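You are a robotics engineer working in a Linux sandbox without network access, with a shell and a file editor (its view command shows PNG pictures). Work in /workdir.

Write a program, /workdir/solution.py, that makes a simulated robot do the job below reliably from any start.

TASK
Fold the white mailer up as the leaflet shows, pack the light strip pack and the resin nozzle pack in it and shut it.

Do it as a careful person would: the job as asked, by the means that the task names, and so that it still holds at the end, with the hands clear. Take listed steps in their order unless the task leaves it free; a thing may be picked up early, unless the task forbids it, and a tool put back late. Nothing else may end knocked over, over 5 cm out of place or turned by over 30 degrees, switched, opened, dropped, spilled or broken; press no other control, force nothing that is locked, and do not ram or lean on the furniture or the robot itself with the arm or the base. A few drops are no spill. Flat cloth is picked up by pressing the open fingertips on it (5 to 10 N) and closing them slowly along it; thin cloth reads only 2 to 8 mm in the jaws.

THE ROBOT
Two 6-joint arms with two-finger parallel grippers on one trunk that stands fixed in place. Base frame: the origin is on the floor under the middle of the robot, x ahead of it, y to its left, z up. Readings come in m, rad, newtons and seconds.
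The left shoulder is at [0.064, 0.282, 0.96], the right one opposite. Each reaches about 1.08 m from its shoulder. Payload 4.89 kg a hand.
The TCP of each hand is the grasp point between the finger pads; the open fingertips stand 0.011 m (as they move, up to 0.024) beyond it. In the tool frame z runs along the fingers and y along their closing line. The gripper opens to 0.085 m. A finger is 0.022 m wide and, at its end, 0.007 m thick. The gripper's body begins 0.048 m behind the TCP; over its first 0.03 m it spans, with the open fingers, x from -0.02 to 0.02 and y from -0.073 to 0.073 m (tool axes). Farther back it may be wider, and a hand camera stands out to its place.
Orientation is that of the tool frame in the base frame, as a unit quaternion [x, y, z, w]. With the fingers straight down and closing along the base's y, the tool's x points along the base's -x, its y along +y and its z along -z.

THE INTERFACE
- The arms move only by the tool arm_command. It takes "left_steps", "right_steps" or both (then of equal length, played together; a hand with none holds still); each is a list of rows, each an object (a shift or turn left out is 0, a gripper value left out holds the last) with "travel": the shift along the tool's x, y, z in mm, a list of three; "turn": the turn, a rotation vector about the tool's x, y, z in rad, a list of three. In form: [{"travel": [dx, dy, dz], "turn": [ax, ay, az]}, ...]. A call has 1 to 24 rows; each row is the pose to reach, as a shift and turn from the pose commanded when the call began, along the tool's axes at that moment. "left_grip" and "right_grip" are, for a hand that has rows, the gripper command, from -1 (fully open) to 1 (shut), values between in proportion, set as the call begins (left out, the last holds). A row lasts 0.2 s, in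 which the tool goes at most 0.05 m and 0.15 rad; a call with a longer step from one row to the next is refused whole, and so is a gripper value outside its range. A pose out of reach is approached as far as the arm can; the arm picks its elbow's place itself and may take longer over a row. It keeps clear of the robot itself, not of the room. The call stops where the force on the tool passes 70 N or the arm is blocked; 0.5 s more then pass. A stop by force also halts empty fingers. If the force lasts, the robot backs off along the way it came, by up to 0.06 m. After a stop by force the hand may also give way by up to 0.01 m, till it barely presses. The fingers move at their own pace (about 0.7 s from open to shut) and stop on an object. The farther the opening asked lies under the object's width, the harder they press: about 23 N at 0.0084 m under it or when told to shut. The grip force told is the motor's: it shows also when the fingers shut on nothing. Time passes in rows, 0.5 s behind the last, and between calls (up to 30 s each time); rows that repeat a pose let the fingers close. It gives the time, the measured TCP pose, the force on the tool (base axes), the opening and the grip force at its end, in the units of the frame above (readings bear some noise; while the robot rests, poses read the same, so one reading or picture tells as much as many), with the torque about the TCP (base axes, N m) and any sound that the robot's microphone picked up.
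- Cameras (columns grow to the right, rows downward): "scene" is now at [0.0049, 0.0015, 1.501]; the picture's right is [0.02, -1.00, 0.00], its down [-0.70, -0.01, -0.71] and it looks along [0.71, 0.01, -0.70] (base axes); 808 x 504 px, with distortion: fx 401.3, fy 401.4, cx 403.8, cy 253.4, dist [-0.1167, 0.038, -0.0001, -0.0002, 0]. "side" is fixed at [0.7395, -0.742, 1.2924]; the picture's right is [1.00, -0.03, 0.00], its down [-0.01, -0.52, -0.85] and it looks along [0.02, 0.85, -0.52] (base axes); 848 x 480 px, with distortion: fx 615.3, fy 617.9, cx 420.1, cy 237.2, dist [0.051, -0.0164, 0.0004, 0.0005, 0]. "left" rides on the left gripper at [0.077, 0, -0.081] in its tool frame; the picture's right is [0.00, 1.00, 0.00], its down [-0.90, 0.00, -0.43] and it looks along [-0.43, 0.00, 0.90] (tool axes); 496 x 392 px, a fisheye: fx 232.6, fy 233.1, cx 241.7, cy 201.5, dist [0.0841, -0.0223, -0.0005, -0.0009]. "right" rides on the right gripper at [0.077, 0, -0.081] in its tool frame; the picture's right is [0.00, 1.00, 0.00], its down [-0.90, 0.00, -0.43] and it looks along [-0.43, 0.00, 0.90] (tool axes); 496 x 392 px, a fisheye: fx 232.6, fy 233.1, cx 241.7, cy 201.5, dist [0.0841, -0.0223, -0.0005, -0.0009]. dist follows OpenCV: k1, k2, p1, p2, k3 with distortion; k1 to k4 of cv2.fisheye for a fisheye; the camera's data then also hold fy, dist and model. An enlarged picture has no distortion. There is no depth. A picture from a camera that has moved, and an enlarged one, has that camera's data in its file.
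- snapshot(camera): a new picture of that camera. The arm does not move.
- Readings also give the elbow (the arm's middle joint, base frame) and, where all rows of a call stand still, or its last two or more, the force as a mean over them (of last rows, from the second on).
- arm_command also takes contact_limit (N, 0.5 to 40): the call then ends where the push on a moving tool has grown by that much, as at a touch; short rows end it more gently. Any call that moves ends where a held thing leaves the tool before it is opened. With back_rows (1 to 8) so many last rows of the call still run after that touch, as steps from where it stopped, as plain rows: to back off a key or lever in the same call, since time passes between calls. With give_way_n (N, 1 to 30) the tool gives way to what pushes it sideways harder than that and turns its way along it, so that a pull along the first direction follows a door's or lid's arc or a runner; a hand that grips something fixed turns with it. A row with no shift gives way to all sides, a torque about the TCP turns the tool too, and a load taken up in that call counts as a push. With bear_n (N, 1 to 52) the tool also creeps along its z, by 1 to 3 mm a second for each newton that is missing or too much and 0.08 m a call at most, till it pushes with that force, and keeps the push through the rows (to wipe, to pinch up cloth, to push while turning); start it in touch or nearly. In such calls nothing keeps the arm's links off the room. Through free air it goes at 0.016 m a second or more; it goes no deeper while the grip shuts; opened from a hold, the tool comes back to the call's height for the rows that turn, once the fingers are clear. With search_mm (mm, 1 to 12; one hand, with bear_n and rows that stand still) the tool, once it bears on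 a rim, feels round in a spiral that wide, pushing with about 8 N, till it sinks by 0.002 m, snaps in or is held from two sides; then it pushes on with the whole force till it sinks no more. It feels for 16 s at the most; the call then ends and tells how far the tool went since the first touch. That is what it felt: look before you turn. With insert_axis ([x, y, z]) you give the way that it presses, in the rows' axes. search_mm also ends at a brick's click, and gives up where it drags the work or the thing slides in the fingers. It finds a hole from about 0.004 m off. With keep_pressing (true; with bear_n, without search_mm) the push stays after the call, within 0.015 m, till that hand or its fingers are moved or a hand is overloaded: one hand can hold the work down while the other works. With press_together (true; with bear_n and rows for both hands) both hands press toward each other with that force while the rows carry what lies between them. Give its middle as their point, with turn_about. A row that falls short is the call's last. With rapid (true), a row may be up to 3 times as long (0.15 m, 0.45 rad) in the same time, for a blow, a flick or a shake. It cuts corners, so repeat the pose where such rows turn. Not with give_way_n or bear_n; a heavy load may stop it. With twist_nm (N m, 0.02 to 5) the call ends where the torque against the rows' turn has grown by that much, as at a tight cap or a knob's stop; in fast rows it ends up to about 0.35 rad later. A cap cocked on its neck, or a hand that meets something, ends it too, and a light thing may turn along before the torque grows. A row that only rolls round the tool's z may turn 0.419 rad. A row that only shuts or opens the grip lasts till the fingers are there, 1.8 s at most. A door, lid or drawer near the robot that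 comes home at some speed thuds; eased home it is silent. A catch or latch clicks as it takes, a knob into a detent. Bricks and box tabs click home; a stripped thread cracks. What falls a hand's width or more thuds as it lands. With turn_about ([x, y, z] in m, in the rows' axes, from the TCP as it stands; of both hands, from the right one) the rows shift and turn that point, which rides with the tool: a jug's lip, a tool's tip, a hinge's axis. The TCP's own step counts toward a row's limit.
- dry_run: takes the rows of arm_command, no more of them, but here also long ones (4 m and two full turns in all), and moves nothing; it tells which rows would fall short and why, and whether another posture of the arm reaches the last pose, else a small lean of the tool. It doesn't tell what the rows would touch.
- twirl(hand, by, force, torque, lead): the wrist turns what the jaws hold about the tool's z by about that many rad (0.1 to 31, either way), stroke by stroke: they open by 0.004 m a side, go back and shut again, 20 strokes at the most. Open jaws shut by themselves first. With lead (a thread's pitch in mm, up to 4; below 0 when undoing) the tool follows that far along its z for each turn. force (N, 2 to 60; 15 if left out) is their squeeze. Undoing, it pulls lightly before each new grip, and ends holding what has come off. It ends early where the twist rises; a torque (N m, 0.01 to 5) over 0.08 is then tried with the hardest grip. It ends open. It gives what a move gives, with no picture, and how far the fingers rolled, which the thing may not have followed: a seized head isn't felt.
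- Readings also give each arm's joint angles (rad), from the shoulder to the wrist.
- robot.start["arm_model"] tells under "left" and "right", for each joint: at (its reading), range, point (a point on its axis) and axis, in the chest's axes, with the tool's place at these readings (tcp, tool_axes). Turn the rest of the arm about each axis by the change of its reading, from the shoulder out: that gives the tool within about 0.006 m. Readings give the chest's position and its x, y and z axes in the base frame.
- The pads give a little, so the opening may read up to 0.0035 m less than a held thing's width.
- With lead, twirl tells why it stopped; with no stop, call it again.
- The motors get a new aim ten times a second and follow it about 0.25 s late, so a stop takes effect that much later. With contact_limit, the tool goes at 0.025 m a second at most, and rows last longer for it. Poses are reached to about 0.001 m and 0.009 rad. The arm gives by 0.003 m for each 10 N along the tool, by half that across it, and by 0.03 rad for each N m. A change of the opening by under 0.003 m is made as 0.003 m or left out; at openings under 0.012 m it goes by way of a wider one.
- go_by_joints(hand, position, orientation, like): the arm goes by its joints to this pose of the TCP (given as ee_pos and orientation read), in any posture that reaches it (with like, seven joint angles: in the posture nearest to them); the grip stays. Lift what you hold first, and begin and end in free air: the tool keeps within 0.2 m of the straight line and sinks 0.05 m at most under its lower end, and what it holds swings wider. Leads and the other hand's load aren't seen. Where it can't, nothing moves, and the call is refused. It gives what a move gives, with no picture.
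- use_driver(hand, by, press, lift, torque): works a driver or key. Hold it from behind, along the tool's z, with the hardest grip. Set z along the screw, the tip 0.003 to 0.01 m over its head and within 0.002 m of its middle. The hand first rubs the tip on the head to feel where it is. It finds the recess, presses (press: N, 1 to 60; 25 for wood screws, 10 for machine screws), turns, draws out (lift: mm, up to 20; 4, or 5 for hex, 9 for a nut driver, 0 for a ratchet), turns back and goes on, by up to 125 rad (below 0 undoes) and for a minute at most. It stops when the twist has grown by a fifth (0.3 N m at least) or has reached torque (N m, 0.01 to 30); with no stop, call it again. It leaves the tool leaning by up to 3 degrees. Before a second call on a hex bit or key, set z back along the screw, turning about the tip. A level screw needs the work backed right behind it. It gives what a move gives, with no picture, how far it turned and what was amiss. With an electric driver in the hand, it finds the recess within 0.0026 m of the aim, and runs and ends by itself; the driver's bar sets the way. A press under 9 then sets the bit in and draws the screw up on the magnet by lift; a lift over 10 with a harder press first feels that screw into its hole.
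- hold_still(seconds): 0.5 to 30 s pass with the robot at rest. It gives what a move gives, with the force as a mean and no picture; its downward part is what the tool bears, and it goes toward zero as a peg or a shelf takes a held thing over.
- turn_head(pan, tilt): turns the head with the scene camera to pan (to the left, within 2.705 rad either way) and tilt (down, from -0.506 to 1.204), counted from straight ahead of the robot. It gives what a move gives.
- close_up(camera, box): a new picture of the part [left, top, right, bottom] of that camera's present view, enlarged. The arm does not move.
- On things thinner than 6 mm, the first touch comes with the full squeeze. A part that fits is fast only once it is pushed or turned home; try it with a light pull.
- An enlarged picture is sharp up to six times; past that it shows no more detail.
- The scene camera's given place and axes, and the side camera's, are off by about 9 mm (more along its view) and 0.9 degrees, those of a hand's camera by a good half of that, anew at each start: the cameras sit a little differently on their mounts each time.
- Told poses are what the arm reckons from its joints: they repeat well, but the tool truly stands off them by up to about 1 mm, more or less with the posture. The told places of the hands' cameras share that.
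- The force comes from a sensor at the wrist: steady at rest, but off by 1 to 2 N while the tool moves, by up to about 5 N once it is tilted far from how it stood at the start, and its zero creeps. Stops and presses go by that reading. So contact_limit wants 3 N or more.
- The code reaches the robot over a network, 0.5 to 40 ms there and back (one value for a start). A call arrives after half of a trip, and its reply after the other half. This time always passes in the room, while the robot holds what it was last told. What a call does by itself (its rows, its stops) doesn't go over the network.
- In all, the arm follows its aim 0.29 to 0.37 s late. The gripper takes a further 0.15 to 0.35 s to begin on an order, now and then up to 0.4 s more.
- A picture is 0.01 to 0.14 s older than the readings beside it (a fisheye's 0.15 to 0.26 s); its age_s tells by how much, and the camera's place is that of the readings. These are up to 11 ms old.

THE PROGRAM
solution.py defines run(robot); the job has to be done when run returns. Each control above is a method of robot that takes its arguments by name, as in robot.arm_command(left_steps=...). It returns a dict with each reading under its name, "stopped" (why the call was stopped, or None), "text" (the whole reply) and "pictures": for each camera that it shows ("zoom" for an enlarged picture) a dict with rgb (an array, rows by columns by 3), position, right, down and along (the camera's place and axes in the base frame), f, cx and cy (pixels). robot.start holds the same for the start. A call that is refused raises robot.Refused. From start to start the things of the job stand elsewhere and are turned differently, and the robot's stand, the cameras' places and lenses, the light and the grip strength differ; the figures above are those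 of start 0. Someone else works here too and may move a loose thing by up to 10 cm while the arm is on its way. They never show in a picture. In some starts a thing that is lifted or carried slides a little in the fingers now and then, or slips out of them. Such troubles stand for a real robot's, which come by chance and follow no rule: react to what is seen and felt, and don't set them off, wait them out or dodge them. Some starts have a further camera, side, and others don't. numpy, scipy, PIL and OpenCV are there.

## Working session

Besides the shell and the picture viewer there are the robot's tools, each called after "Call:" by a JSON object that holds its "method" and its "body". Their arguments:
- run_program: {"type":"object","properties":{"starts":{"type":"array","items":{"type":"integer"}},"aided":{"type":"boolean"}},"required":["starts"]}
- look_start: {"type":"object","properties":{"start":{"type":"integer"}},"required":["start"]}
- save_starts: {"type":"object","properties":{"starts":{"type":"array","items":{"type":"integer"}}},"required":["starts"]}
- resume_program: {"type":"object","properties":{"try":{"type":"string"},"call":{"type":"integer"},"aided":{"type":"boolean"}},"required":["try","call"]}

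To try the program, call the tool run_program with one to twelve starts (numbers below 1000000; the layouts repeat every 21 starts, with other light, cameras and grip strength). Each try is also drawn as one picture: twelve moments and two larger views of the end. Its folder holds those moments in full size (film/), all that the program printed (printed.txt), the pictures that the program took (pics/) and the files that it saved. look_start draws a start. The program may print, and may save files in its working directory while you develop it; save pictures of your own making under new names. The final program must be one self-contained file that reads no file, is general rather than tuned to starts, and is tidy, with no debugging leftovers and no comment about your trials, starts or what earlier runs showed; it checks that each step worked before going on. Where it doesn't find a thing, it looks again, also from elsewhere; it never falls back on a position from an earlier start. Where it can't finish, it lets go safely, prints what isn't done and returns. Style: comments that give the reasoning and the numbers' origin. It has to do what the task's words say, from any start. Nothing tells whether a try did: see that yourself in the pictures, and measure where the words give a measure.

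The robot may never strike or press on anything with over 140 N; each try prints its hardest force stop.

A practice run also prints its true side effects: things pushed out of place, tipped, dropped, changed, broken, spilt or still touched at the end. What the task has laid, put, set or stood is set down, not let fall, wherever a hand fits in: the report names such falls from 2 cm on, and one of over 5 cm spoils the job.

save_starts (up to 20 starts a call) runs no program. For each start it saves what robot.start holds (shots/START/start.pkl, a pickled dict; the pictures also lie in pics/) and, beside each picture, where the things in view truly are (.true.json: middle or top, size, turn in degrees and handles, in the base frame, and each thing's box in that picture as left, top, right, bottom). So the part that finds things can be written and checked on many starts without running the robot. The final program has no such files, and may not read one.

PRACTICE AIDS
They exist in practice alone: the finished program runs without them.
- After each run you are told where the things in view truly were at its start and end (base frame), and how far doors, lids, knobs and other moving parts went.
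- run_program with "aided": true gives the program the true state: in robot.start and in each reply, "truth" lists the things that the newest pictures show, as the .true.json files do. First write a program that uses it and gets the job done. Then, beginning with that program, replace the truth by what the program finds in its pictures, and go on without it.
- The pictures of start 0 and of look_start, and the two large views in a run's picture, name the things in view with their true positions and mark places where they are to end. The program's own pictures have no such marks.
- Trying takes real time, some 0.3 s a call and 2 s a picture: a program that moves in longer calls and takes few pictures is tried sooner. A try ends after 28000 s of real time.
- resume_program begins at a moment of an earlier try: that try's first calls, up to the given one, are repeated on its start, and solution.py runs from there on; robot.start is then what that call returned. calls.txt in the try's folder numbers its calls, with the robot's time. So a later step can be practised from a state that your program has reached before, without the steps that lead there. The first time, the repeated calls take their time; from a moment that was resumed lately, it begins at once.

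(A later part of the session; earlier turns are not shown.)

View /tmp/z.png

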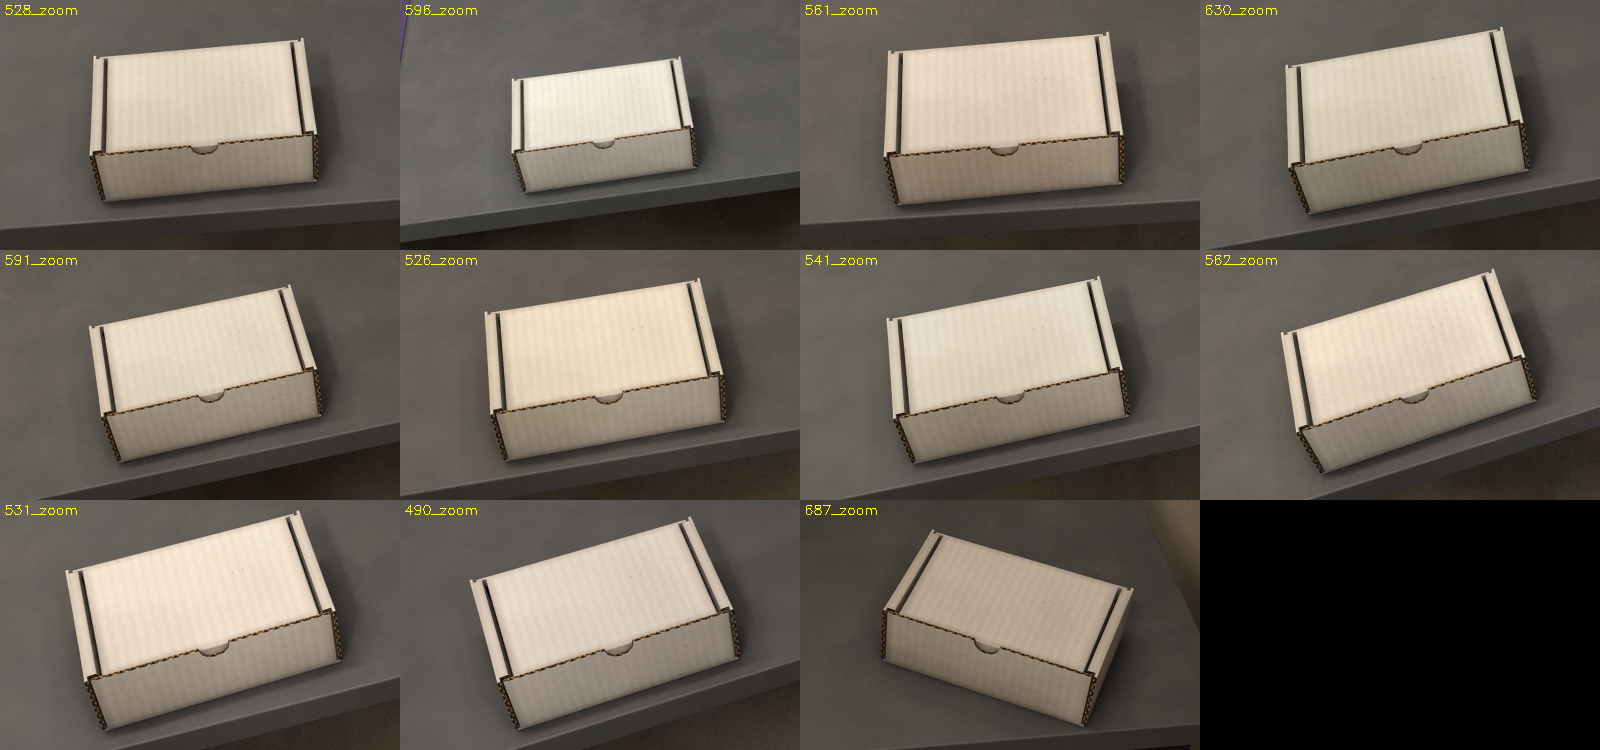

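```bash
cd /workdir && cat src/a_core.py
```

```text
"""Folds the white mailer as its leaflet shows, packs the two cartons in it and shuts it.

A hinged model of the mailer is fitted to the edges in the pictures. That gives its place and the angle
of each crease, so every fold is measured after it is made. The card is too thin to be picked off the
table: the blank is slid to the table's edge, where a finger gets under it. From then on one hand holds
it down while the other takes a panel round its crease, far enough past upright to allow for the spring.

Lengths are in mm, angles in degrees and forces in newtons. A pose is a pair: the TCP and the tool's axes.
"""
import re
from collections import namedtuple
from contextlib import suppress
from functools import partial
from itertools import product

import cv2
import numpy as np
from scipy.optimize import least_squares
from scipy.spatial import cKDTree
from scipy.spatial.transform import Rotation

U, V, Z = np.eye(3)
RIGHT, LEFT = 1, -1
HAND = {RIGHT: "right", LEFT: "left"}
CARD = 2.8


class Trouble(Exception):
    """A step did not work, and has to be begun anew."""


class Impasse(Trouble):
    """A trouble that trying again would only make worse."""


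def unit(v):
    return np.asarray(v, float) / (np.linalg.norm(v) + 1e-12)


def turn(axis, degrees):
    return Rotation.from_rotvec(unit(axis) * np.radians(degrees)).as_matrix()


def rotvec(matrix):
    return Rotation.from_matrix(matrix).as_rotvec()


def cos_sin(degrees):
    return np.cos(np.radians(degrees)), np.sin(np.radians(degrees))


def wrap(degrees, period=360):
    return (degrees + period / 2) % period - period / 2


def shifted(pose, shift):
    return pose[0] + shift, pose[1]


def between(a, b, t):
    """The pose a fraction t of the way from pose a to pose b."""
    swing = Rotation.from_rotvec(rotvec(a[1].T @ b[1]) * t).as_matrix()
    return a[0] + (b[0] - a[0]) * t, a[1] @ swing


class Frame:
    """A frame lying on the table: origin in base mm, yaw of its u axis in degrees."""

    def __init__(self, origin, yaw):
        self.origin = np.array(origin, float)
        self.yaw = yaw
        self.axes = turn(Z, yaw)

    def point(self, local):
        return self.origin + np.asarray(local, float) @ self.axes.T

    def local(self, point):
        return (np.asarray(point, float) - self.origin) @ self.axes

    def near(self, other, mm, degrees):
        return np.linalg.norm((self.origin - other.origin)[:2]) < mm and abs(wrap(self.yaw - other.yaw)) < degrees

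    def pose(self, local, side):
        """Poses are written for the right hand; the left hand gets their mirror image."""
        mirror = np.diag([side, 1, 1])
        return self.point(mirror @ local[0]), self.axes @ mirror @ local[1] @ np.diag([1, side, 1])

    def local_pose(self, pose, side):
        mirror = np.diag([side, 1, 1])
        return mirror @ self.local(pose[0]), mirror @ self.axes.T @ pose[1] @ np.diag([1, side, 1])


def attitude(out=0, back=0, spin=0):
    """Tool axes. At zero the fingers point down and close along u, the camera faces the robot.

    The hand spins about the vertical (camera outward), then leans back (+v) and outward (+u).
    """
    return turn(V, out) @ turn(U, -back) @ turn(Z, spin) @ np.column_stack([-V, -U, -Z])


def tip_depth(opening):
    """How far the fingertips stand beyond the TCP; they swing on 57.5 mm links."""
    return np.sqrt(57.5 ** 2 - (opening / 2 - 5.6) ** 2) - 33.2


def tips_at(point, axes, opening=0, across=0):
    """The pose that puts the fingertips' middle (or a point `across` from it) at `point`."""
    return np.asarray(point, float) - axes @ [0, across, tip_depth(opening)], axes


def fingertip(opening):
    """Corners of the pad and its backing, measured from the middle between the fingertips.

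    Shut, both fingers count as one; open, only the inboard finger does the work.
    """
    half = np.array([(i * x, opening / 2 + y, z) for i in (1, -1)
                     for x, y, z in ((11, 0, 0), (11, 6.5, 0), (7.5, 10, -6), (7.5, 12.5, -10))])
    return half if opening else np.vstack([half, half * [1, -1, 1]])


def fingertip_at(pose, opening=0):
    """Where those corners are with the hand in this pose."""
    point, axes = pose
    return point + (fingertip(opening) + tip_depth(opening) * Z) @ axes.T


def touching(point, push, axes, opening=0):
    """The pose in which the fingertip, pushing along `push`, meets the card at `point`.

    `point` lies in the card's mid-plane. The leading corners are averaged softly, so that
    the pose does not jump where one corner takes over from another.
    """
    corners = fingertip(opening) @ axes.T
    lead = corners @ push
    weights = np.exp((lead - lead.max()) / 2)
    contact = weights @ corners / weights.sum()
    return tips_at(point - contact - push * (lead.max() - contact @ push + CARD / 2), axes, opening)


# The arms' measures are those of the robot's arm model; the links' radii are taken from its pictures.
SHOULDER = {RIGHT: np.array([60, -420, 960]), LEFT: np.array([60, 420, 960])}
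UPPER_ARM, FOREARM = 423.5, 392
LINKS = np.repeat([48, 62, 42, 42, 42, 42], 8)
# dry_run tells how far the robot keeps its wrists, palms, hand cameras and fingers (TOOL) from
# its shoulders' mounts, its shoulders and its upper arms (ROOT).
TOOL, ROOT = np.repeat([42, 37, 20, 56], [8, 8, 1, 1]), np.repeat([120, 90, 73], [4, 4, 8])

# An arm in a row of poses: the middles of balls of the radii above, the mm of stretch that it has
# left, and how far (in about the same measure) it is from its other limits.
Arm = namedtuple("Arm", "links tool root stretch limits")


def from_shoulder(side, point):
    return (point - SHOULDER[side]) * [1, 1, 0]


def bearing(side, point):
    return np.degrees(np.arctan2(*from_shoulder(side, point)[1::-1]))


def gap(a, radii_a, b, radii_b):
    """The least room between two sets of balls, in each pose."""
    return (np.linalg.norm(a[:, :, None] - b[:, None], axis=-1) - radii_a[:, None] - radii_b).min((1, 2))


def arm_shape(side, poses):
    """The arm, elbow up, for each of these poses of its hand."""
    point, axes = map(np.array, zip(*poses))
    wrist = point - 242 * axes[..., 2]
    x, y, _ = (wrist - SHOULDER[side]).T
    # The arm's plane passes 127 mm outside the wrist, whose middle link is square to the hand and 100 mm long.
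    pan = np.arctan2(y, x) - side * np.arcsin(np.minimum(127 / np.hypot(x, y), 1))
    ahead = np.column_stack([np.cos(pan), np.sin(pan), 0 * pan])
    inward = side * np.cross(Z, ahead)
    link = side * np.cross(axes[..., 2], inward)
    squareness = np.linalg.norm(link, axis=1)
    link /= squareness[:, None] + 1e-9
    bend = wrist - 100 * link
    end = bend - 127 * inward
    span = end - SHOULDER[side]
    stretch = np.linalg.norm(span, axis=1)
    lift = np.arctan2(span[:, 2], (span * ahead).sum(1)) + np.arccos(
        np.clip((UPPER_ARM ** 2 + stretch ** 2 - FOREARM ** 2) / (2 * UPPER_ARM * stretch), -1, 1))
    elbow = SHOULDER[side] + UPPER_ARM * (np.cos(lift)[:, None] * ahead + np.sin(lift)[:, None] * Z)
    links = ((SHOULDER[side] + 138 * inward, elbow + 138 * inward), (elbow, elbow + 155 * inward),
             (elbow, end), (end - 45 * inward, bend), (bend - 50 * link, wrist),
             (wrist - 50 * axes[..., 2], point - 90 * axes[..., 2]))
    balls = np.concatenate([np.linspace(a, b, 8, axis=1) for a, b in links], axis=1)
    camera, fingers = (point[:, None] + (axes @ place)[:, None] for place in ([80, 0, -95], [0, 0, -30]))
    tool = np.concatenate([balls[:, 24:32], balls[:, 40:], camera, fingers], axis=1)
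    shoulder = SHOULDER[side] + 0 * inward
    root = np.concatenate([np.linspace(shoulder, b, 4, axis=1) for b in (shoulder - 150 * Z, balls[:, 0])]
                          + [balls[:, :8]], axis=1)
    roll = np.degrees(np.arccos(np.clip(-(link * axes[..., 0]).sum(1), -1, 1)))
    forearm_pitch, link_pitch = (np.degrees(np.arctan2(way[:, 2], (way * ahead).sum(1))) for way in (end - elbow, link))
    # The ranges of the elbow and of the wrist's first and last joint, its dead point, and its meeting the own arm.
    limits = (stretch - 135, 3 * (165 - np.abs(wrap(link_pitch - forearm_pitch - 14))), 3 * (172 - roll),
              300 * (squareness - 0.15), np.hypot(x, y) - 140, gap(tool, TOOL, root, ROOT))
    return Arm(balls, tool, root, UPPER_ARM + FOREARM - 6 - stretch, np.min(limits, axis=0))


def between_arms(a, b):
    return min(gap(a.links, LINKS, b.links, LINKS).min(), gap(a.tool, TOOL, b.root, ROOT).min(),
               gap(b.tool, TOOL, a.root, ROOT).min())


def within_reach(side, pose):
    """A pose in free air, drawn toward the shoulder as far as it lies out of reach."""
    lacking = max(-arm_shape(side, [pose]).stretch[0], 0)
    return pose[0] - 1.2 * lacking * unit(from_shoulder(side, pose[0])), pose[1]


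class Hands:
    """Moves both hands through poses given in the base frame (mm)."""

    def __init__(self, robot):
        self.robot = robot
        self.reply = robot.start
        self.clicks = 0
        self.carrying = False
        self.last_options = {side: {} for side in HAND}
        self.aim = {side: self.pose(side) for side in HAND}

    def read(self, side, name):
        return self.reply[f"{HAND[side]}_{name}"]

    def pose(self, side):
        return (np.array(self.read(side, "ee_pos")) * 1000,
                Rotation.from_quat(self.read(side, "orientation")).as_matrix())

    def opening(self, side):
        return self.read(side, "grip_width") * 1000

    def force(self, side):
        return np.array(self.reply.get(f"{HAND[side]}_mean force", self.read(side, "ft_force")))

    def wait(self, seconds):
        self.reply = self.robot.hold_still(seconds=seconds)

    def call(self, rows, openings, options):
        """One arm_command. Returns why it stopped, or None."""
        arguments = dict(options)
        for side, poses in rows.items():
            origin, axes = self.aim[side]
            # While a hand bears down, the robot finds the height by itself.
            free = [1, 1, "bear_n" not in options]
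            arguments[f"{HAND[side]}_steps"] = [
                {"travel": (axes.T @ ((p - origin) * free)).tolist(), "turn": rotvec(axes.T @ r).tolist()}
                for p, r in poses]
            if side in openings:
                arguments[f"{HAND[side]}_grip"] = float(np.clip(1 - openings[side] / 42.5, -1, 1))
        try:
            self.reply = self.robot.arm_command(**arguments)
        except self.robot.Refused as refusal:
            raise Trouble(f"a move was refused ({refusal})") from refusal
        self.clicks += len(re.findall("click", "".join(re.findall("heard:.*", self.reply["text"]))))
        why = self.reply["stopped"] or ("out of reach" if "out of reach" in self.reply["text"] else None)
        for side, poses in rows.items():
            self.last_options[side] = options
            if why and "row's line" in why:
                row = int(re.search(r"row (\d+)", why).group(1))
                *before, b = ([self.aim[side]] + poses)[:row + 1]
                a = next((pose for pose in reversed(before) if (pose[0] != b[0]).any()), b)
                way = b[0] - a[0]
                along = (self.pose(side)[0] - a[0]) @ way / max(way @ way, 1e-9)
                self.aim[side] = a[0] + along * way, between(a, b, np.clip(along, 0, 1))[1]
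            elif why:
                self.aim[side] = self.pose(side)
            elif "bear_n" in options:
                self.aim[side] = np.r_[poses[-1][0][:2], self.pose(side)[0][2]], poses[-1][1]
            else:
                self.aim[side] = poses[-1]
        return why

    def move(self, ways, openings=None, step=40, still=0, tries=6, **options):
        """Runs the hands through their waypoints together. True if a contact_limit ended it."""
        rows = {side: [] for side in ways}
        last = {side: self.aim[side] for side in ways}
        for i in range(max(map(len, ways.values()), default=0)):
            goal = {side: way[min(i, len(way) - 1)] for side, way in ways.items()}
            count = 1 + int(max(max(np.linalg.norm(goal[side][0] - last[side][0]) / step,
                                    np.linalg.norm(rotvec(last[side][1].T @ goal[side][1])) / 0.13)
                                for side in ways))
            for side in ways:
                rows[side] += [between(last[side], goal[side], (k + 1) / count) for k in range(count)]
            last = goal
        rows = {side: poses + poses[-1:] * still for side, poses in rows.items()}
        while any(rows.values()):
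            why = self.call({side: poses[:24] for side, poses in rows.items()}, openings or {}, options)
            done = 24
            if why and "as much as was asked" in why:
                return True
            if why and "left the tool" in why and not self.carrying and tries:
                # Card that was only pressed on is reported in this way, too. The stop ends a holding hand's push.
                for side, last in self.last_options.items():
                    if side not in rows and HAND[side] in why and last.get("keep_pressing"):
                        self.aim[side] = self.pose(side)
                        self.call({side: [self.aim[side]] * 8}, {}, last)
                done = int(re.search(r"row (\d+)", why).group(1))
                rest = {side: poses[done - 1:] for side, poses in rows.items()}
                return self.move(rest, openings, step + 1, 0, tries - 1, **options)
            if why:
                raise Trouble(f"a hand was stopped ({why})")
            rows = {side: poses[done:] for side, poses in rows.items()}
        return False
```

```bash
cd /workdir && sed -n 1,260p src/d_job.py
```

```text
# ------------------------------------------------------------------------------------------------
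# The ways of the fingertips. Places follow from the mailer's shape above: the end walls stand at
# v = -54 and 54, the ears hinge at u = 84.8, the side walls at 88.2, the rim is 60.6 high, and the
# upright lid's tuck flap hinges at 164.9. The hands lean so that linkage and camera clear the card,
# the table's edge and the other hand.

LID_HINGE = np.array([0, 54, 60.6])
ENDS = {"back": 1, "front": -1}
LOW = attitude(out=30, back=-35)

# Where there is a choice, the later holds lean farther, for an arm that is short of reach or of room.
BACK_HOLD = Hold((40, 90, CARD), attitude(out=10, spin=90), 24)
FLAP_HOLDS = (Hold((182, 12, CARD), attitude(out=5, spin=90), 50), Hold((182, 12, CARD), attitude(out=28, spin=90), 50),
              Hold((181, -5, CARD), turn(Z, 35) @ attitude(back=-25), 40))
FLOOR_HOLDS = Hold((46, -3, CARD), attitude(out=11, spin=90), 24), Hold((12, 22, CARD), attitude(back=-25), 40)
WALL_HOLD = Hold((89, -3, 62), attitude(out=32, spin=90), 70)
TUCK_HOLDS = (Hold((20, 54, 183), attitude(back=-5, spin=90), 0),
              Hold((40, 54, 183), attitude(out=25, back=-5, spin=90), 0))
# Leaning 38 degrees, the palm meets the 62 mm high wall before the fingertips meet the base.
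LOCK_HOLD = Hold((84.7, 18, 8), attitude(back=-38), 12)
EAR_TIPS = Hold((86, 8, 22), attitude(back=-33), 0)
# The hand's lean (out, back) under the flat side flap, and at the upright one.
FLAP_LEANS = ((30, -35), (30, -35)), ((-10, -35), (20, -25))
# In the box, the hand leans 15 degrees to clear the lid.
IN_BOX = attitude(back=-15)
WHOLE_BOX = list(product((-80, 80), (-46, 46), [0]))


def under_edge(u, edge, axes=LOW):
    """Two poses that bring the shut fingers under card that overhangs the table up to v = edge."""
    return [touching(np.array([u, edge + v, -24]), Z, axes) for v in (-20, 12)]


def under_base(angle):
    """Under the flat front wall, with the base turned up about the back wall's crease."""
    c, s = cos_sin(angle)
    return touching(np.array([35, 54 - 152 * c, 1.4 + 152 * s]), s * V + c * Z, LOW)


def on_front(angle):
    c, s = cos_sin(angle)
    return touching(np.array([35, -54 - 45 * c, 1.4 + 45 * s]), s * V + c * Z,
                    attitude(out=30, back=np.interp(angle, (30, 130), (-35, -15))))


def on_back(angle, u=50):
    """The fingers start under the lid's far end, where the gap is widest, and slide down toward the wall."""
    c, s = cos_sin(angle)
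    radius = np.interp(angle, (45, 85, 130), (180, 145, 70))
    return touching(np.array([u, 54 + radius * c, 1.4 + radius * s]), -s * V + c * Z,
                    attitude(out=np.interp(angle, (110, 145), (58, 35)),
                             back=np.interp(angle, (30, 70, 100), (-10, 22, 10))))


def on_ear(end, angle):
    c, s = cos_sin(angle)
    radius = np.interp(angle, (70, 110), (42, 36))
    if end < 0:
        axes = attitude(out=np.interp(angle, (0, 90, 140), (15, 25, 20)),
                        back=np.interp(angle, (0, 90, 140), (-15, -5, 5)))
    else:
        axes = attitude(out=np.interp(angle, (40, 90, 140), (45, 32, 20)),
                        back=np.interp(angle, (0, 40, 90, 140), (12, 8, -7, -17)))
    point, axes = touching(np.array([84.8 + radius * c, end * (54 - radius * s), 10]), -s * U - end * c * V, axes)
    # A push high up would fold the wall instead of the ear: the fingertip runs 3 mm over the card.
    return point + Z * (CARD + 3.2 - fingertip_at((point, axes))[:, 2].min()), axes


def under_flap(lean, angle):
    """Under the part of the side flap that overhangs the table."""
    c, s = cos_sin(angle)
    (out, last_out), (back, last_back) = zip(*lean)
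    axes = attitude(np.interp(angle, (20, 93), (out, last_out)), np.interp(angle, (50, 93), (back, last_back)))
    point = np.array([88.2 + 90 * c, np.interp(angle, (20, 60), (-38, -25)), 1.4 + 90 * s])
    return touching(point, -s * U + c * Z, axes)


def on_flap(angle):
    """The inboard finger of the open hand rolls the flap up and over; the other comes to stand outside it.

    `angle` counts on from the outer wall's 90 degrees through both top creases. The way runs 1.5 mm
    outside the true one, because a wall that is pushed past upright folds the ears in.
    """
    outer, roll = min(angle, 90), max(angle - 90, 0)
    place = np.array([89.7, 10, 1.4])
    for length, slope in ((58.9, outer), (7, outer + roll / 2),
                          (np.interp(roll, (0, 90, 120, 135), (36, 30, 35, 44)), outer + roll)):
        c, s = cos_sin(slope)
        place = place + length * np.array([c, 0, s])
    out = np.interp(angle, (40, 90, 135, 180, 210, 225), (55, 50, 40, 25, 15, 8))
    return touching(place, -s * U + c * Z, attitude(out=out, back=-38), 40)


def inside_lid(angle):
    """On the lid's inner face, `angle` up from lying flat behind the box."""
    c, s = cos_sin(angle)
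    return touching(LID_HINGE + [50, 85 * c, 85 * s], s * V - c * Z, attitude(out=25, back=-25))


def on_wing(angle):
    c, s = cos_sin(angle)
    axes = turn(Z, np.interp(angle, (0, 90, 150), (15, -15, -45))) @ attitude(out=65)
    return touching(np.array([77.1 + 36 * c, 54 - 36 * s, 118]), -s * U - c * V, axes)


def on_lid(pose, angle):
    """A pose written for the upright lid, carried along as the lid closes by `angle`."""
    swing = turn(U, angle)
    return LID_HINGE + swing @ (pose[0] - LID_HINGE), swing @ pose[1]


def tuck_bent(top, angle):
    """The pinching hand tips forward about the crease; the lid leans back 20 degrees to keep the wrist clear."""
    swing = turn(U, angle)
    return on_lid(tips_at((20, 54, 164.9) + swing @ (18 * Z), swing @ TUCK_HOLDS[0].axes), -20 * angle / top)


def on_tuck(lid, tuck, lean, radius=34):
    """The front finger of the hand, open by 34 mm, on the tuck flap's outer face."""
    c, s = cos_sin(lid + tuck)
    point = LID_HINGE + turn(U, lid) @ (104.3 * Z) + radius * np.array([0, -s, c])
    return touching(point, np.array([0, -c, -s]), attitude(back=lean, spin=90), 34)


def under_tuck(lid, tuck, lean):
    """The tuck flap's free edge rests against the side of the shut fingers, 18 mm above their tips."""
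    axes = attitude(back=lean)
    edge = LID_HINGE + turn(U, lid) @ (104.3 * Z + turn(U, tuck) @ (52.8 * Z))
    return tips_at(edge + axes @ [11 + CARD / 2, 0, 18], axes)


def astride(lid):
    """One fingertip on the tuck flap and one on the lid: the corner between them cannot open.

    Held at 114 degrees, the flap passes inside the front wall.
    """
    point, axes = on_tuck(lid, 114, min(0, 38 - lid), 30)
    outside, along_tuck = turn(U, lid) @ V, turn(U, lid + 114) @ Z
    rear = point + axes @ [0, -17, tip_depth(34)]
    gap = (rear - LID_HINGE) @ outside - CARD / 2
    return point - along_tuck * gap / (along_tuck @ outside), axes


def on_top(angle, lean):
    """The rear finger on the lid, 73 mm from its hinge, and the front one 34 mm nearer the edge."""
    rear = LID_HINGE + turn(U, angle) @ [0, CARD / 2, 73.4]
    return tips_at(rear, attitude(back=lean, spin=90), 34, -17)


# ------------------------------------------------------------------------------------------------
# The job

# A crease of this card springs back by about 60 degrees from the farthest that it was bent (by
# half, if that was less than 120), and by less when it is held there for ten seconds.
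SPRING_BACK = 60


class Job(Bench):
    def __init__(self, robot):
        super().__init__(robot)
        self.clicks_before = {}

    def fold(self, crease, bend, top, least, limit):
        """Bends a crease to `top` degrees, and on toward `limit` if it then rests at under `least`."""
        for _ in range(3):
            if self.folds[crease] >= least:
                return
            self.expect({crease: max(top - SPRING_BACK, top / 2)})
            bend(top)
            self.look()
            top = min(top + least + 4 - self.folds[crease], limit)
        if self.folds[crease] < least - 5:
            raise Trouble(f"the {crease} does not stay folded")

    def reach_under(self, side, poses):
        self.travel(side, poses[0], 0, height=110)
        self.go(side, poses[1], step=15)

    # ---- leaflet, picture 1: the blank lies flat, the lid away from the robot

    def lay_out(self):
        self.park(*HAND)
        if self.table is None:
            self.find_blank()
            from_above = self.calibrate()
            self.table = Table(self.eyes.shot("scene"), from_above, self.box)
            self.draw_from_under_duster()
        self.end_wall_station()
        # The folding happens here and near here, so this is where the cameras have to be exact.
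        self.calibrate()
        self.table.origin[2] = self.box.origin[2]

    # ---- picture 2: front and back wall

    def end_wall_station(self):
        """Brings the front wall over the table's edge. Tells which hand folds the back wall, and the other's hold."""
        under, back = under_edge(35, -113), [on_back(16, 120), *map(on_back, (16, 45, 70, 100, 150))]
        choices = list(product((self.lead, -self.lead), FLAP_HOLDS))
        ways = [[Stage(-side, under + [under_base(40), under_base(75)], BACK_HOLD),
                 Stage(-side, under + [on_front(70), on_front(150), held(hold)], BASE_HOLD),
                 Stage(side, back, hold)] for side, hold in choices]
        self.survey()
        return choices[self.station(ways, skew=2.6 if self.folds["front"] < 75 else None)]

    def end_walls(self):
        side, hold = self.end_wall_station()
        if self.folds["back"] < 22 and self.folds["front"] < 20:
            self.crease_back(-side)
        if self.folds["back"] < 60:
            self.press_base(side, 28)
            self.fold("front", partial(self.front_wall, -side), 146, 80, 153)
            self.hold(-side, hold, 30)
            self.let_go(side, (0, 0, 60), (100, 0, 100))
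        else:
            self.hold(-side, hold, 30)
        self.look()
        # Past 151 degrees the lid would strike the front wall.
        self.fold("back", partial(self.back_wall, side), 145, 80, 151)
        self.let_go(-side, (30, 0, 100))

    def crease_back(self, side):
        """No finger gets under the lid while it lies flat. So the back wall is held down and the overhanging
        front is lifted by 75 degrees: laid down again, the blank keeps its lid 30 degrees up."""
        self.hold(-side, BACK_HOLD, 20)
        self.reach_under(side, under_edge(35, -113))
        self.expect({"back": 31})
        self.go(side, *map(under_base, np.linspace(0, 75, 12)), step=12, still=5)
        self.log('base up', side)  #dev
        self.go(side, *map(under_base, np.linspace(75, 20, 6)), step=20)
        self.go(side, self.here(side, (0, -45, 0)))
        self.go(side, self.here(side, (120, 0, 60)))
        self.let_go(-side, (0, 0, 140))

    def front_wall(self, side, top):
        self.reach_under(side, under_edge(35, -113))
        self.go(side, *map(on_front, np.linspace(0, 130, 14)), step=8, still=2)
        self.overbend(side, on_front, -1, top)
        self.go(side, self.here(side, (20, -30, 30)), self.here(side, (150, -30, 100)))

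    def back_wall(self, side, top):
        self.travel(side, on_back(16, 120), 0)
        self.go(side, on_back(16), step=20)
        self.go(side, *map(on_back, np.linspace(16, 130, 20)), step=12, still=2)
        self.overbend(side, on_back, 1, top)
        self.go(side, self.here(side, (130, 0, 20)))

    def overbend(self, side, push, end, top):
        """Bends a wall on from 130 degrees until the fingertip, as measured, holds it at `top`.

        From 130 degrees on the ears meet the flaps and push back, and the arm gives under that load.
        """
        asked = 130
        for _ in range(5):
            corners = fingertip_at(self.box.local_pose(self.hands.pose(side), side))
            outward, up = end * corners[:, 1] - 54, corners[:, 2] - 1.4
            reached = np.degrees(np.arctan2(up, outward) + 1.4 / np.hypot(up, outward)).max()
            if reached > top - 0.7 or np.linalg.norm(self.hands.force(side)) > 30:
                break
```

```bash
cd /workdir && sed -n 260,275p src/d_job.py; grep -n "def hold\b" -A32 src/c_bench.py; grep -n "def press_base" -A22 src/c_bench.py; grep -n "BASE_HOLD =" src/*; head -3 runs/102_start328/calls.txt | cut -c1-300; grep -n "passed its limit" runs/102_start328/calls.txt runs/102_start331/calls.txt | cut -c1-400
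```

```text
                break
            way = np.linspace(asked, asked + (top - reached) * 1.2, 4)
            self.go(side, *map(push, way[1:]), step=3, still=3)
            asked = way[-1]
        self.log('over %.1f %.1f' % (asked, reached), side)  #dev
        self.hands.wait(12)
        self.go(side, *map(push, np.linspace(asked, 70, 14)), step=15)

    # ---- picture 3: the four ears

    def ear(self, side, end):
        def bend(top):
            # Overbending the wall leaves its ears up to 25 degrees bent back; the fingers come down behind that.
            self.swing(side, push, -48, top, (50, 0, 30), 130)
            self.hands.wait(5)
            self.go(side, *map(push, np.linspace(top, 60, 8)), step=8)
124:    def hold(self, side, hold, force, height=150):
125-        """Presses the card on the table with both fingertips, and keeps pressing."""
126-        self.approach(side, held(hold, max(75 - hold.point[2], 25)), hold.opening, height)
127-        self.feel_to(side, held(hold, 10), 12)
128-        self.press(side, force, depth=22)
129-        self.check_place()
130-
131-    def press_base(self, side, force):
132-        """The lid's weight may have tipped the base up: the fingers bring it down along an arc about the crease."""
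133-        arc = [held(BASE_HOLD._replace(point=(32, 65 - 42 * c, 3 + 42 * s))) for c, s in map(cos_sin, (60, 45, 30, 12))]
134-        self.travel(side, shifted(arc[0], 40 * Z), BASE_HOLD.opening, height=220)
135-        self.go(side, *arc, step=6)
136-        self.press(side, force)
137-        self.check_place("back", mm=20)
138-
139-    def pinch(self, side, name):
140-        self.go(side, opening=0, still=5)
141-        if self.hands.opening(side) < 1.5:
142-            raise Trouble(f"the {name} is not in the jaws")
143-
144-    def let_go(self, side, *shifts):
145-        """Lifts a hand that has pressed. Its aim lay below where it stood, so it is read anew in free air."""
146-        self.go(side, self.here(side, (0, 0, 35)), step=10, still=1)
147-        self.hands.aim[side] = self.hands.pose(side)
148-        if shifts:
149-            self.go(side, *[self.here(side, shift) for shift in shifts])
150-
151-    def withdraw(self):
152-        """From wherever they are, the hands put down what they hold, let go and back out along their fingers."""
153-        hands = self.hands
154-        hands.aim = {side: hands.pose(side) for side in HAND}
155-        if self.has_pack():
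156-            with suppress(Trouble):
--
420:        def hold(side):
421-            if not self.flat():
422-                return BASE_HOLD
423-            ahead = bearing(side, hand_way[:, :3].mean(0)) - 90 - (hand_way[0, 3] + hand_way[-1, 3]) / 2
424-            return Hold(BLANK_MIDDLE + CARD * Z, turn(Z, side * wrap(ahead)) @ attitude(back=-15), 85)
425-
426-        side = self.handiest([Stage(side, [held(hold(side))], None) for side in (self.lead, -self.lead)], frames).side
427-        if self.flat():
428-            self.hold(side, hold(side), 14, height=110)
429-            self.felt_height = fingertip_at(self.hands.pose(side), self.hands.opening(side))[:, 2].min() - CARD
430-        else:
431-            self.press_base(side, 14)
432-        pose = self.here(side)
433-        self.bear(side, 14, *[self.box.local_pose(frame.pose(pose, side), side) for frame in frames], step=13, still=3)
434-        self.box = frame_at(way[-1], self.grip_point())
435-        self.let_go(side, (0, 0, 70))
436-        self.park(side)
437-
438-    def under_duster(self):
439-        """The points of the flat blank, 4 mm apart, on which the duster lies."""
440-        grid = plan_grid((-212, -112), (213, 270), CARD, 4).reshape(-1, 3)
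441-        grid = grid[np.any([within(index, grid) for index in range(len(SIDES))], axis=0)]
442-        camera = self.eyes.zoom(self.box.point(grid))
443-        pixels = camera.project(self.box.point(grid))
444-        yellow = sample(coloured(camera, "duster", self.eyes.greys["scene"]), pixels.reshape(1, -1, 2))[0]
445-        return grid[(yellow > 0) & camera.shows(pixels)]
446-
447-    def draw_from_under_duster(self):
448-        """Draws the blank away 25 mm at a time. A duster that comes along is caught, and is not pulled any farther."""
449-        covered = self.under_duster()
450-        # Under 25 points (4 square cm) is a mere fringe, or the blur of a cloth that lies beside the card.
451-        while len(covered) > 25:
452-            start = np.r_[self.box.point(BLANK_MIDDLE), self.box.yaw]
131:    def press_base(self, side, force):
132-        """The lid's weight may have tipped the base up: the fingers bring it down along an arc about the crease."""
133-        arc = [held(BASE_HOLD._replace(point=(32, 65 - 42 * c, 3 + 42 * s))) for c, s in map(cos_sin, (60, 45, 30, 12))]
134-        self.travel(side, shifted(arc[0], 40 * Z), BASE_HOLD.opening, height=220)
135-        self.go(side, *arc, step=6)
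136-        self.press(side, force)
137-        self.check_place("back", mm=20)
138-
139-    def pinch(self, side, name):
140-        self.go(side, opening=0, still=5)
141-        if self.hands.opening(side) < 1.5:
142-            raise Trouble(f"the {name} is not in the jaws")
143-
144-    def let_go(self, side, *shifts):
145-        """Lifts a hand that has pressed. Its aim lay below where it stood, so it is read anew in free air."""
146-        self.go(side, self.here(side, (0, 0, 35)), step=10, still=1)
147-        self.hands.aim[side] = self.hands.pose(side)
148-        if shifts:
149-            self.go(side, *[self.here(side, shift) for shift in shifts])
150-
151-    def withdraw(self):
152-        """From wherever they are, the hands put down what they hold, let go and back out along their fingers."""
153-        hands = self.hands
src/c_bench.py:17:BASE_HOLD = Hold((32, 24, CARD), attitude(), 60)
1 0.1 s snapshot
2 4.7 s arm_command
3 4.7 s snapshot
```

```bash
cd /workdir && cat runs/102_start331/printed.txt; awk '{print}' runs/102_start331/calls.txt | sed -n 55,125p | cut -c1-100 | paste - - - | column -t -s$'\t' | head -30; grep -n "stopped\|force" runs/102_start331/calls.txt | head; cat dev/lg.sh; cat dev/build.py; ls dev
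```

```text
While trying to fold the front and back walls: a hand was stopped (stopped in row 7 (right hand): the force on the tool passed its limit at 70 N (the readings are from after the stop); the commanded pose is now the measured one).
The mailer is folded, packed and shut.
#!/bin/bash
# short log: drops uneventful looks
for r in "$@"; do echo "##### $r"; python3 - "$r" <<'PY'
import sys,re
for l in open(f'/workdir/runs/{sys.argv[1]}/full.log'):
    l=l.rstrip()
    if l.startswith('  felt'): continue
    m=re.match(r'  look #\d+ ([\d.]+) moved \[ *(-?\d+) +(-?\d+)\] (-?[\d.]+) \| box \[ *(-?\d+) +(-?\d+) +(-?\d+)\] (-?\d+) t(\d+) (.*)\| ?(.*)',l)
    if m:
        g=m.groups()
        if float(g[0])>=0.8 and max(abs(int(g[i])) for i in (1,2,4,5))<3 and abs(float(g[3]))<1 and abs(int(g[7]))<2 and not g[9].strip(): continue
    print(re.sub(r' +',' ',l).replace('| box','|')[:200])
PY
done
"""build.py final | dev [NAME=VALUE ...] [state.pkl] [extra.py]"""
import sys,glob
src=''.join(open(f).read() for f in sorted(glob.glob('/workdir/src/*.py')))
if sys.argv[1]=='final': src=''.join(l for l in src.splitlines(True) if not l.rstrip().endswith('#dev'))
else:
    src+=open('/workdir/dev/aid.py').read()
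    for a in sys.argv[2:]:
        if a.endswith('.pkl'): src+='RESUME.append(%r)\n'%open(a,'rb').read()
        elif a.endswith('.py'): src+=open('/workdir/dev/'+a).read()
        else: src+=a+'\n'
open('/workdir/solution.py','w').write(src)
compile(src,'solution.py','exec')
aid.py
build.py
camlib.py
chk.py
dry.py
dus.py
e1.py
e2.py
e3.py
e4.py
e5.py
e6.py
e7.py
fake.py
fk.py
fk2.py
geo.py
jit.py
layouts.pkl
lg.sh
lidchk.py
m1.py
m2.py
m3.py
m4.py
m5.py
m6.py
m7.py
m8.py
plan.py
reg.py
sheet.py
simclear.py
top.py
vlib.py
x1.py
x2.py
x3.py
x4.py
x5.py
x6.py
x7.py
x8.py
x9.py
xd.py
xe.py
xfix.py
xg1.py
xg2.py
xg3.py
xg4.py
xg5.py
xh1.py
xl.py
xlib.py
xp.py
zfix.pybash: column: command not found
```

```bash
cd /workdir && cat dev/aid.py; ls -d runs/07[1-4]* runs/09[5-9]* runs/10[01]*; ls runs/072*; grep -l "passed its limit" runs/*/printed.txt
```

```text
# ================================ development hooks ================================
import pickle, time
np.set_printoptions(precision=1, suppress=True, linewidth=200)
RESUME = []
QUIET = False
SHORT = {'front wall': 'front', 'back wall': 'back', 'lid': 'lid', 'tuck flap': 'tuck'}
for s_ in ('right ', 'left '):
    for a_, b_ in (('front ear', 'front ear'), ('back ear', 'back ear'), ('lid wing', 'wing'), ('outer wall', 'wall'), ('wall top', 'top'), ('inner wall', 'inner')):
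        SHORT[s_ + a_] = s_ + b_
def ab(n): return n if ' ' not in n else n[0].upper() + {'front ear': 'fe', 'back ear': 'be', 'wing': 'wing', 'wall': 'out', 'top': 'top', 'inner': 'in'}[n.split(' ', 1)[1]]
def t_angles(T): return {SHORT[t['name'][13:]]: t['now'] for t in T if 'now' in t and t['name'][13:] in SHORT}
def t_thing(T, name='white mailer'):
    for t in T:
        if t['name'] == name: return t
ARM_MODEL = {'left': {'at': [-0.03421, 0.32201, 0.0, 1.42384, 1.74411, 1.56765, -0.03264], 'range': [[-2.96706, 2.96706], [-1.65806, 1.95477], [0.0, 0.0], [0.03491, 2.86234], [-1.15192, 4.76475], [-2.96706, 2.96706], [-3.05433, 3.05433]], 'point': [[0.06, 0.42, 0.0], [0.0647, 0.2821, 0.0], [0.0647, 0.2821, 0.0], [0.1947, 0.4176, 0.4031], [0.5805, 0.4308, 0.3348], [0.5848, 0.3038, 0.3348], [0.6846, 0.3069, 0.2346]], 'axis': [[0.0, 0.0, -1.0], [-0.0341, 0.9994, 0.0], [0.0, 0.0, 0.0], [-0.0341, 0.9994, 0.0], [0.0341, -0.9994, 0.0], [0.9994, 0.0341, -0.0019], [0.0018, 0.0032, 1.0]], 'slides': [False, False, False, False, False, False, False], 'tcp': [0.6843, 0.3065, 0.0926], 'tool_axes': [[-1.0, -0.0015, 0.0018], [-0.0015, 1.0, -0.0032], [-0.0018, -0.0032, -1.0]]}, 'right': {'at': [-0.12095, 0.29339, 0.0, 1.65667, 1.94883, 1.57149, -0.1206], 'range': [[-2.96706, 2.96706], [-1.65806, 1.95477], [0.0, 0.0], [0.03491, 2.86234], [-1.15192, 4.76475], [-2.96706, 2.96706], [-3.05433, 3.05433]], 'point': [[0.06, -0.42, 0.0], [0.0766, -0.283, 0.0], [0.0766, -0.283, 0.0], [0.1828, -0.4279, 0.4068], [0.5443, -0.4718, 0.2617], [0.5597, -0.3457, 0.2617], [0.6588, -0.3579, 0.1616]], 'axis': [[0.0, 0.0, 1.0], [0.1206, 0.9927, 0.0], [0.0, 0.0, 0.0], [0.1206, 0.9927, 0.0], [-0.1206, -0.9927, 0.0], [-0.9927, 0.1206, 0.0012], [-0.0013, -0.0006, -1.0]], 'slides': [False, False, False, False, False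, False, False], 'tcp': [0.6586, -0.3579, 0.0195], 'tool_axes': [[-1.0, 0.0004, 0.0013], [0.0004, 1.0, -0.0006], [-0.0013, -0.0006, -1.0]]}}
class Proxy:
    def __init__(s, r): s.r = r; s.start = {'arm_model': ARM_MODEL, **r.start}; s.Refused = r.Refused; s.n = 0; s.T = r.start.get('truth', []); s.t0 = time.time()
    def __getattr__(s, k):
        f = getattr(s.r, k)
        def g(**a):
            s.n += 1; r = f(**a)
            if k in ('snapshot', 'close_up'): s.T = r.get('truth', [])
            return r
        return g
def note(*a):
    with open('full.log', 'a') as f: print(*a, file=f)
def keep(kind, **d):
    with open('data.pkl', 'ab') as f: pickle.dump((kind, d), f)
def slim(p):
    p = {k: v for k, v in p.items() if k != 'white'}
    p['rgb'] = cv2.imencode('.png', p['rgb'])[1]
    if 'hands' in p: p['hands'] = cv2.imencode('.png', p['hands'])[1]
    return p
def truth_text(self, box):
    T = self.hands.robot.T; m = t_thing(T); A = t_angles(T)
    d = '' if m is None else ' box %s %.0f t%s' % (box.local(np.array(m['centre']) * 1000).round().astype(int), wrap(m['yaw'] - box.yaw), m['tilt'])
    old = getattr(self, 'old', {}); ch = {k: v for k, v in A.items() if abs(v - old.get(k, 0)) >= 1.5}
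    self.old = {**old, **ch}
    return d + ' ' + ' '.join(f'{ab(k)}={v:.0f}' for k, v in ch.items())
def _log(self, tag, side=RIGHT):
    H = self.hands; p, R = self.box.local_pose(H.pose(side), side); w = H.opening(side)
    F = self.box.axes.T @ H.force(side) * [side, 1, 1]
    if not QUIET: self.eyes.zoom(self.box.point([(-200, -110, 0), (200, 110, 220)]))
    note(f"  {tag}: #{H.robot.n} t={H.reply['time_s']:.0f}", (p + R @ [0, 0, tip_depth(w)]).round().astype(int), 'F', F.round().astype(int), 'w%.0f' % w + ('' if QUIET else truth_text(self, self.box)))
def _seen(self, camera, creases, box, folds, share):
    T = self.hands.robot.T; A = t_angles(T)
    keep('look', n=self.hands.robot.n, pic=slim(camera.picture), error=self.eyes.errors['scene'], box=(self.box.origin, self.box.yaw), folds=dict(self.folds), creases=creases, truth=T)
    err = ' '.join(f'{ab(k)}:{folds[k]:.0f}/{A.get(k, np.nan):.0f}' for k in folds if k in creases or abs(folds[k] - A.get(k, folds[k])) > 5)
    note(f'  look #{self.hands.robot.n} {share:.2f} moved', self.box.local(box.origin)[:2].round().astype(int), '%.1f' % (box.yaw - self.box.yaw), '|' + truth_text(self, box), '|', err)
def _calibrated(self, pictures, first, x, scenes):
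    keep('cal', pics=[slim(p) for p in pictures], first=slim(first.picture), x=x, truth=self.hands.robot.T)
    note('  calibrated', x[:4], np.round(x[4:], 2).tolist(), ['%.2f' % (a / max(b, 1)) for a, b in (agreement(*p) for p in scenes(x))], truth_text(self, Frame(x[:3], x[3])))
def _pack_seen(self, camera, name, height, found):
    t = t_thing(self.hands.robot.T, name); H = self.hands
    keep('pack', n=H.robot.n, pic=slim(camera.picture), error=self.eyes.errors[HAND[self.lead]], name=name, height=height, grey=self.eyes.greys[HAND[self.lead]], truth=t, pose=H.pose(self.lead))
    s = '' if t is None else 'true %s %.0f t%s' % (self.box.local(np.array(t['centre']) * 1000).round(), wrap(t['yaw'] - self.box.yaw - 90, 180), t['tilt'])
    note(f'  {name} #{H.robot.n}', s, ['%.1f %s %.0f' % (m, self.box.local(f.origin)[:2], wrap(f.yaw - self.box.yaw, 180)) for m, f in found[:2]])
def _begins(self, name):
    H = self.hands; e = self.eyes
    st = dict(name=name, time=H.reply['time_s'], n=H.robot.n, box=(self.box.origin, self.box.yaw), folds=self.folds, unsure=self.unsure, table=self.table and vars(self.table), errors=e.errors, greys=e.greys,
              wide=e.wide and {**{k: v for k, v in e.wide.items() if k != 'white'}, 'rgb': e.wide['rgb'].shape}, aim=H.aim, clicks=(H.clicks, self.clicks_before), old=getattr(self, 'old', {}),
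              turn=self.turn, lead=self.lead, loose={k: (f.origin, f.yaw) for k, f in self.loose.items()})
    pickle.dump(st, open('state_%d.pkl' % H.robot.n, 'wb'))
    note(f"== {name} #{H.robot.n} t={H.reply['time_s']:.0f} real {time.time() - H.robot.t0:.0f}", st['table'] and {k: round(float(v), 1) for k, v in st['table'].items() if np.ndim(v) == 0} if 'front and' in name else '')
def _resumed(self, steps):
    if not RESUME: return steps
    st = min(map(pickle.loads, RESUME), key=lambda st: sum(np.linalg.norm(st['aim'][s][0] - self.hands.pose(s)[0]) for s in HAND) + abs(st.get('time', self.hands.reply['time_s']) - self.hands.reply['time_s']))
    self.hands.robot.n = st['n']; self.box = Frame(*st['box']); self.folds = st['folds']; self.unsure = st.get('unsure', set()); self.old = st['old']
    self.hands.clicks, self.clicks_before = st.get('clicks', (0, {}))
    if st['table']: self.table = Table.__new__(Table); vars(self.table).update(st['table'])
    self.turn, self.lead, self.loose = st['turn'], st['lead'], {k: Frame(*f) for k, f in st['loose'].items()}
    e = self.eyes; e.errors = st['errors']; e.greys = st['greys']; e.wide = st['wide'] and {**st['wide'], 'rgb': np.zeros(st['wide']['rgb'], 'u1')}; self.hands.aim = st['aim']
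    steps = self.steps()
    return steps[[n for n, _ in steps].index(st['name']):]
def _troubled(self):
    import traceback, sys
    note('TROUBLE', sys.exc_info()[1], [f'{f.name}:{f.lineno}' for f in traceback.extract_tb(sys.exc_info()[2])][1:])
    if self.eyes.wide: self.log('trouble')
    self.count = getattr(self, 'count', 0) + 1
    if self.count > MAX_TROUBLES: raise SystemExit
MAX_TROUBLES = 1
def setup(robot):
    p = Proxy(robot); job = Job(p); job.resumed(job.steps()); H = job.hands
    H.aim = {s: H.pose(s) for s in HAND}
    return p, job, H
def true_box(job):
    job.eyes.zoom(job.box.point([(-200, -110, 0), (200, 110, 220)])); m = t_thing(job.hands.robot.T)
    job.box = Frame([m['centre'][0]*1000, m['centre'][1]*1000, 730], m['yaw'])
def fine(job, tag, side):
    H = job.hands; p, R = job.box.local_pose(H.pose(side), side); w = H.opening(side)
    F = job.box.axes.T @ H.force(side) * [side, 1, 1]
    job.eyes.zoom(job.box.point([(-200, -110, 0), (200, 110, 220)])); A = t_angles(H.robot.T)
    o, t, i = (A.get(f'{HAND[side]} {n}', np.nan) for n in ('wall', 'top', 'inner'))
    tab = np.array([88.2, 1.4]) + 58.9 * np.array(cos_sin(o)) + 7 * np.array(cos_sin(o + t)) + 59.2 * np.array(cos_sin(o + t + i))
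    note(f"  {tag}: #{H.robot.n}", (p + R @ [0, 0, tip_depth(w)]).round(1), 'F', F.round().astype(int), 'w%.1f g%.1f' % (w, H.read(side, 'grip_force')), 'out %.1f top %.1f in %.1f' % (o, t, i), 'tab', tab.round(1),
         'fe %.0f be %.0f front %.1f back %.1f' % tuple(A.get(k, np.nan) for k in (f'{HAND[side]} front ear', f'{HAND[side]} back ear', 'front', 'back')))
Bench.fine = fine
Bench.log = _log; Bench.seen = _seen; Bench.calibrated = _calibrated; Bench.pack_seen = _pack_seen; Bench.begins = _begins; Bench.resumed = _resumed; Bench.troubled = _troubled
Bench.touched = lambda self, p, w: note('  felt %.1f w%.0f' % ((p[0] + p[1] @ [0, 0, tip_depth(w)])[2] - CARD, w))
_call = Hands.call
def _logged_call(self, rows, openings, options):
    why = _call(self, rows, openings, options)
    heard = re.findall('heard:.*', self.reply['text'])
    if heard: note('    #%d' % self.robot.n, heard)
    with open('calls.log', 'a') as f:
        extra = [l for l in self.reply['text'].split('\n') if not re.match(r'(left_|right_|time_s|chest|head|truth|(left|right) joints allow)', l)]
        f.write('#%d t=%.1f %s n=%d %s %s e=%s F=%s | %s\n' % (self.robot.n, self.reply['time_s'], list(rows), len(next(iter(rows.values()))), openings, {k: v for k, v in options.items() if k != 'insert_axis'},
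                [(self.pose(s)[0] - self.aim[s][0]).round(1).tolist() for s in rows], [self.force(s).round().tolist() for s in HAND], ' '.join(extra)[:400]))
    return why
Hands.call = _logged_call
_run = run
def run(robot):
    p = Proxy(robot)
    try: _run(p)
    except SystemExit: pass
    note('END #%d real %.0f' % (p.n, time.time() - p.t0))
runs/071_start208
runs/072_start208
runs/073_start208
runs/074_start208
runs/095_start309
runs/096_start309
runs/097_start309
runs/098_start309
runs/099_start312
runs/099_start313
runs/099_start314
runs/099_start315
runs/099_start316
runs/099_start317
runs/099_start318
runs/099_start319
runs/099_start320
runs/099_start321
runs/099_start322
runs/099_start323
runs/100_start314
runs/100_start322
runs/100_start323
runs/100_start62
runs/101_start314
runs/101_start322
runs/101_start323
calls.txt
film
film.png
pics
printed.txt
solution.py
runs/024_start18/printed.txt
runs/034_start18/printed.txt
runs/038_start6/printed.txt
runs/059_start19/printed.txt
runs/059_start4/printed.txt
runs/063_start112/printed.txt
runs/065_start112/printed.txt
runs/070_start200/printed.txt
runs/070_start208/printed.txt
runs/072_start208/printed.txt
runs/075_start0/printed.txt
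runs/082_start9/printed.txt
runs/085_start41/printed.txt
runs/099_start314/printed.txt
runs/100_start62/printed.txt
runs/102_start328/printed.txt
runs/102_start331/printed.txt
```

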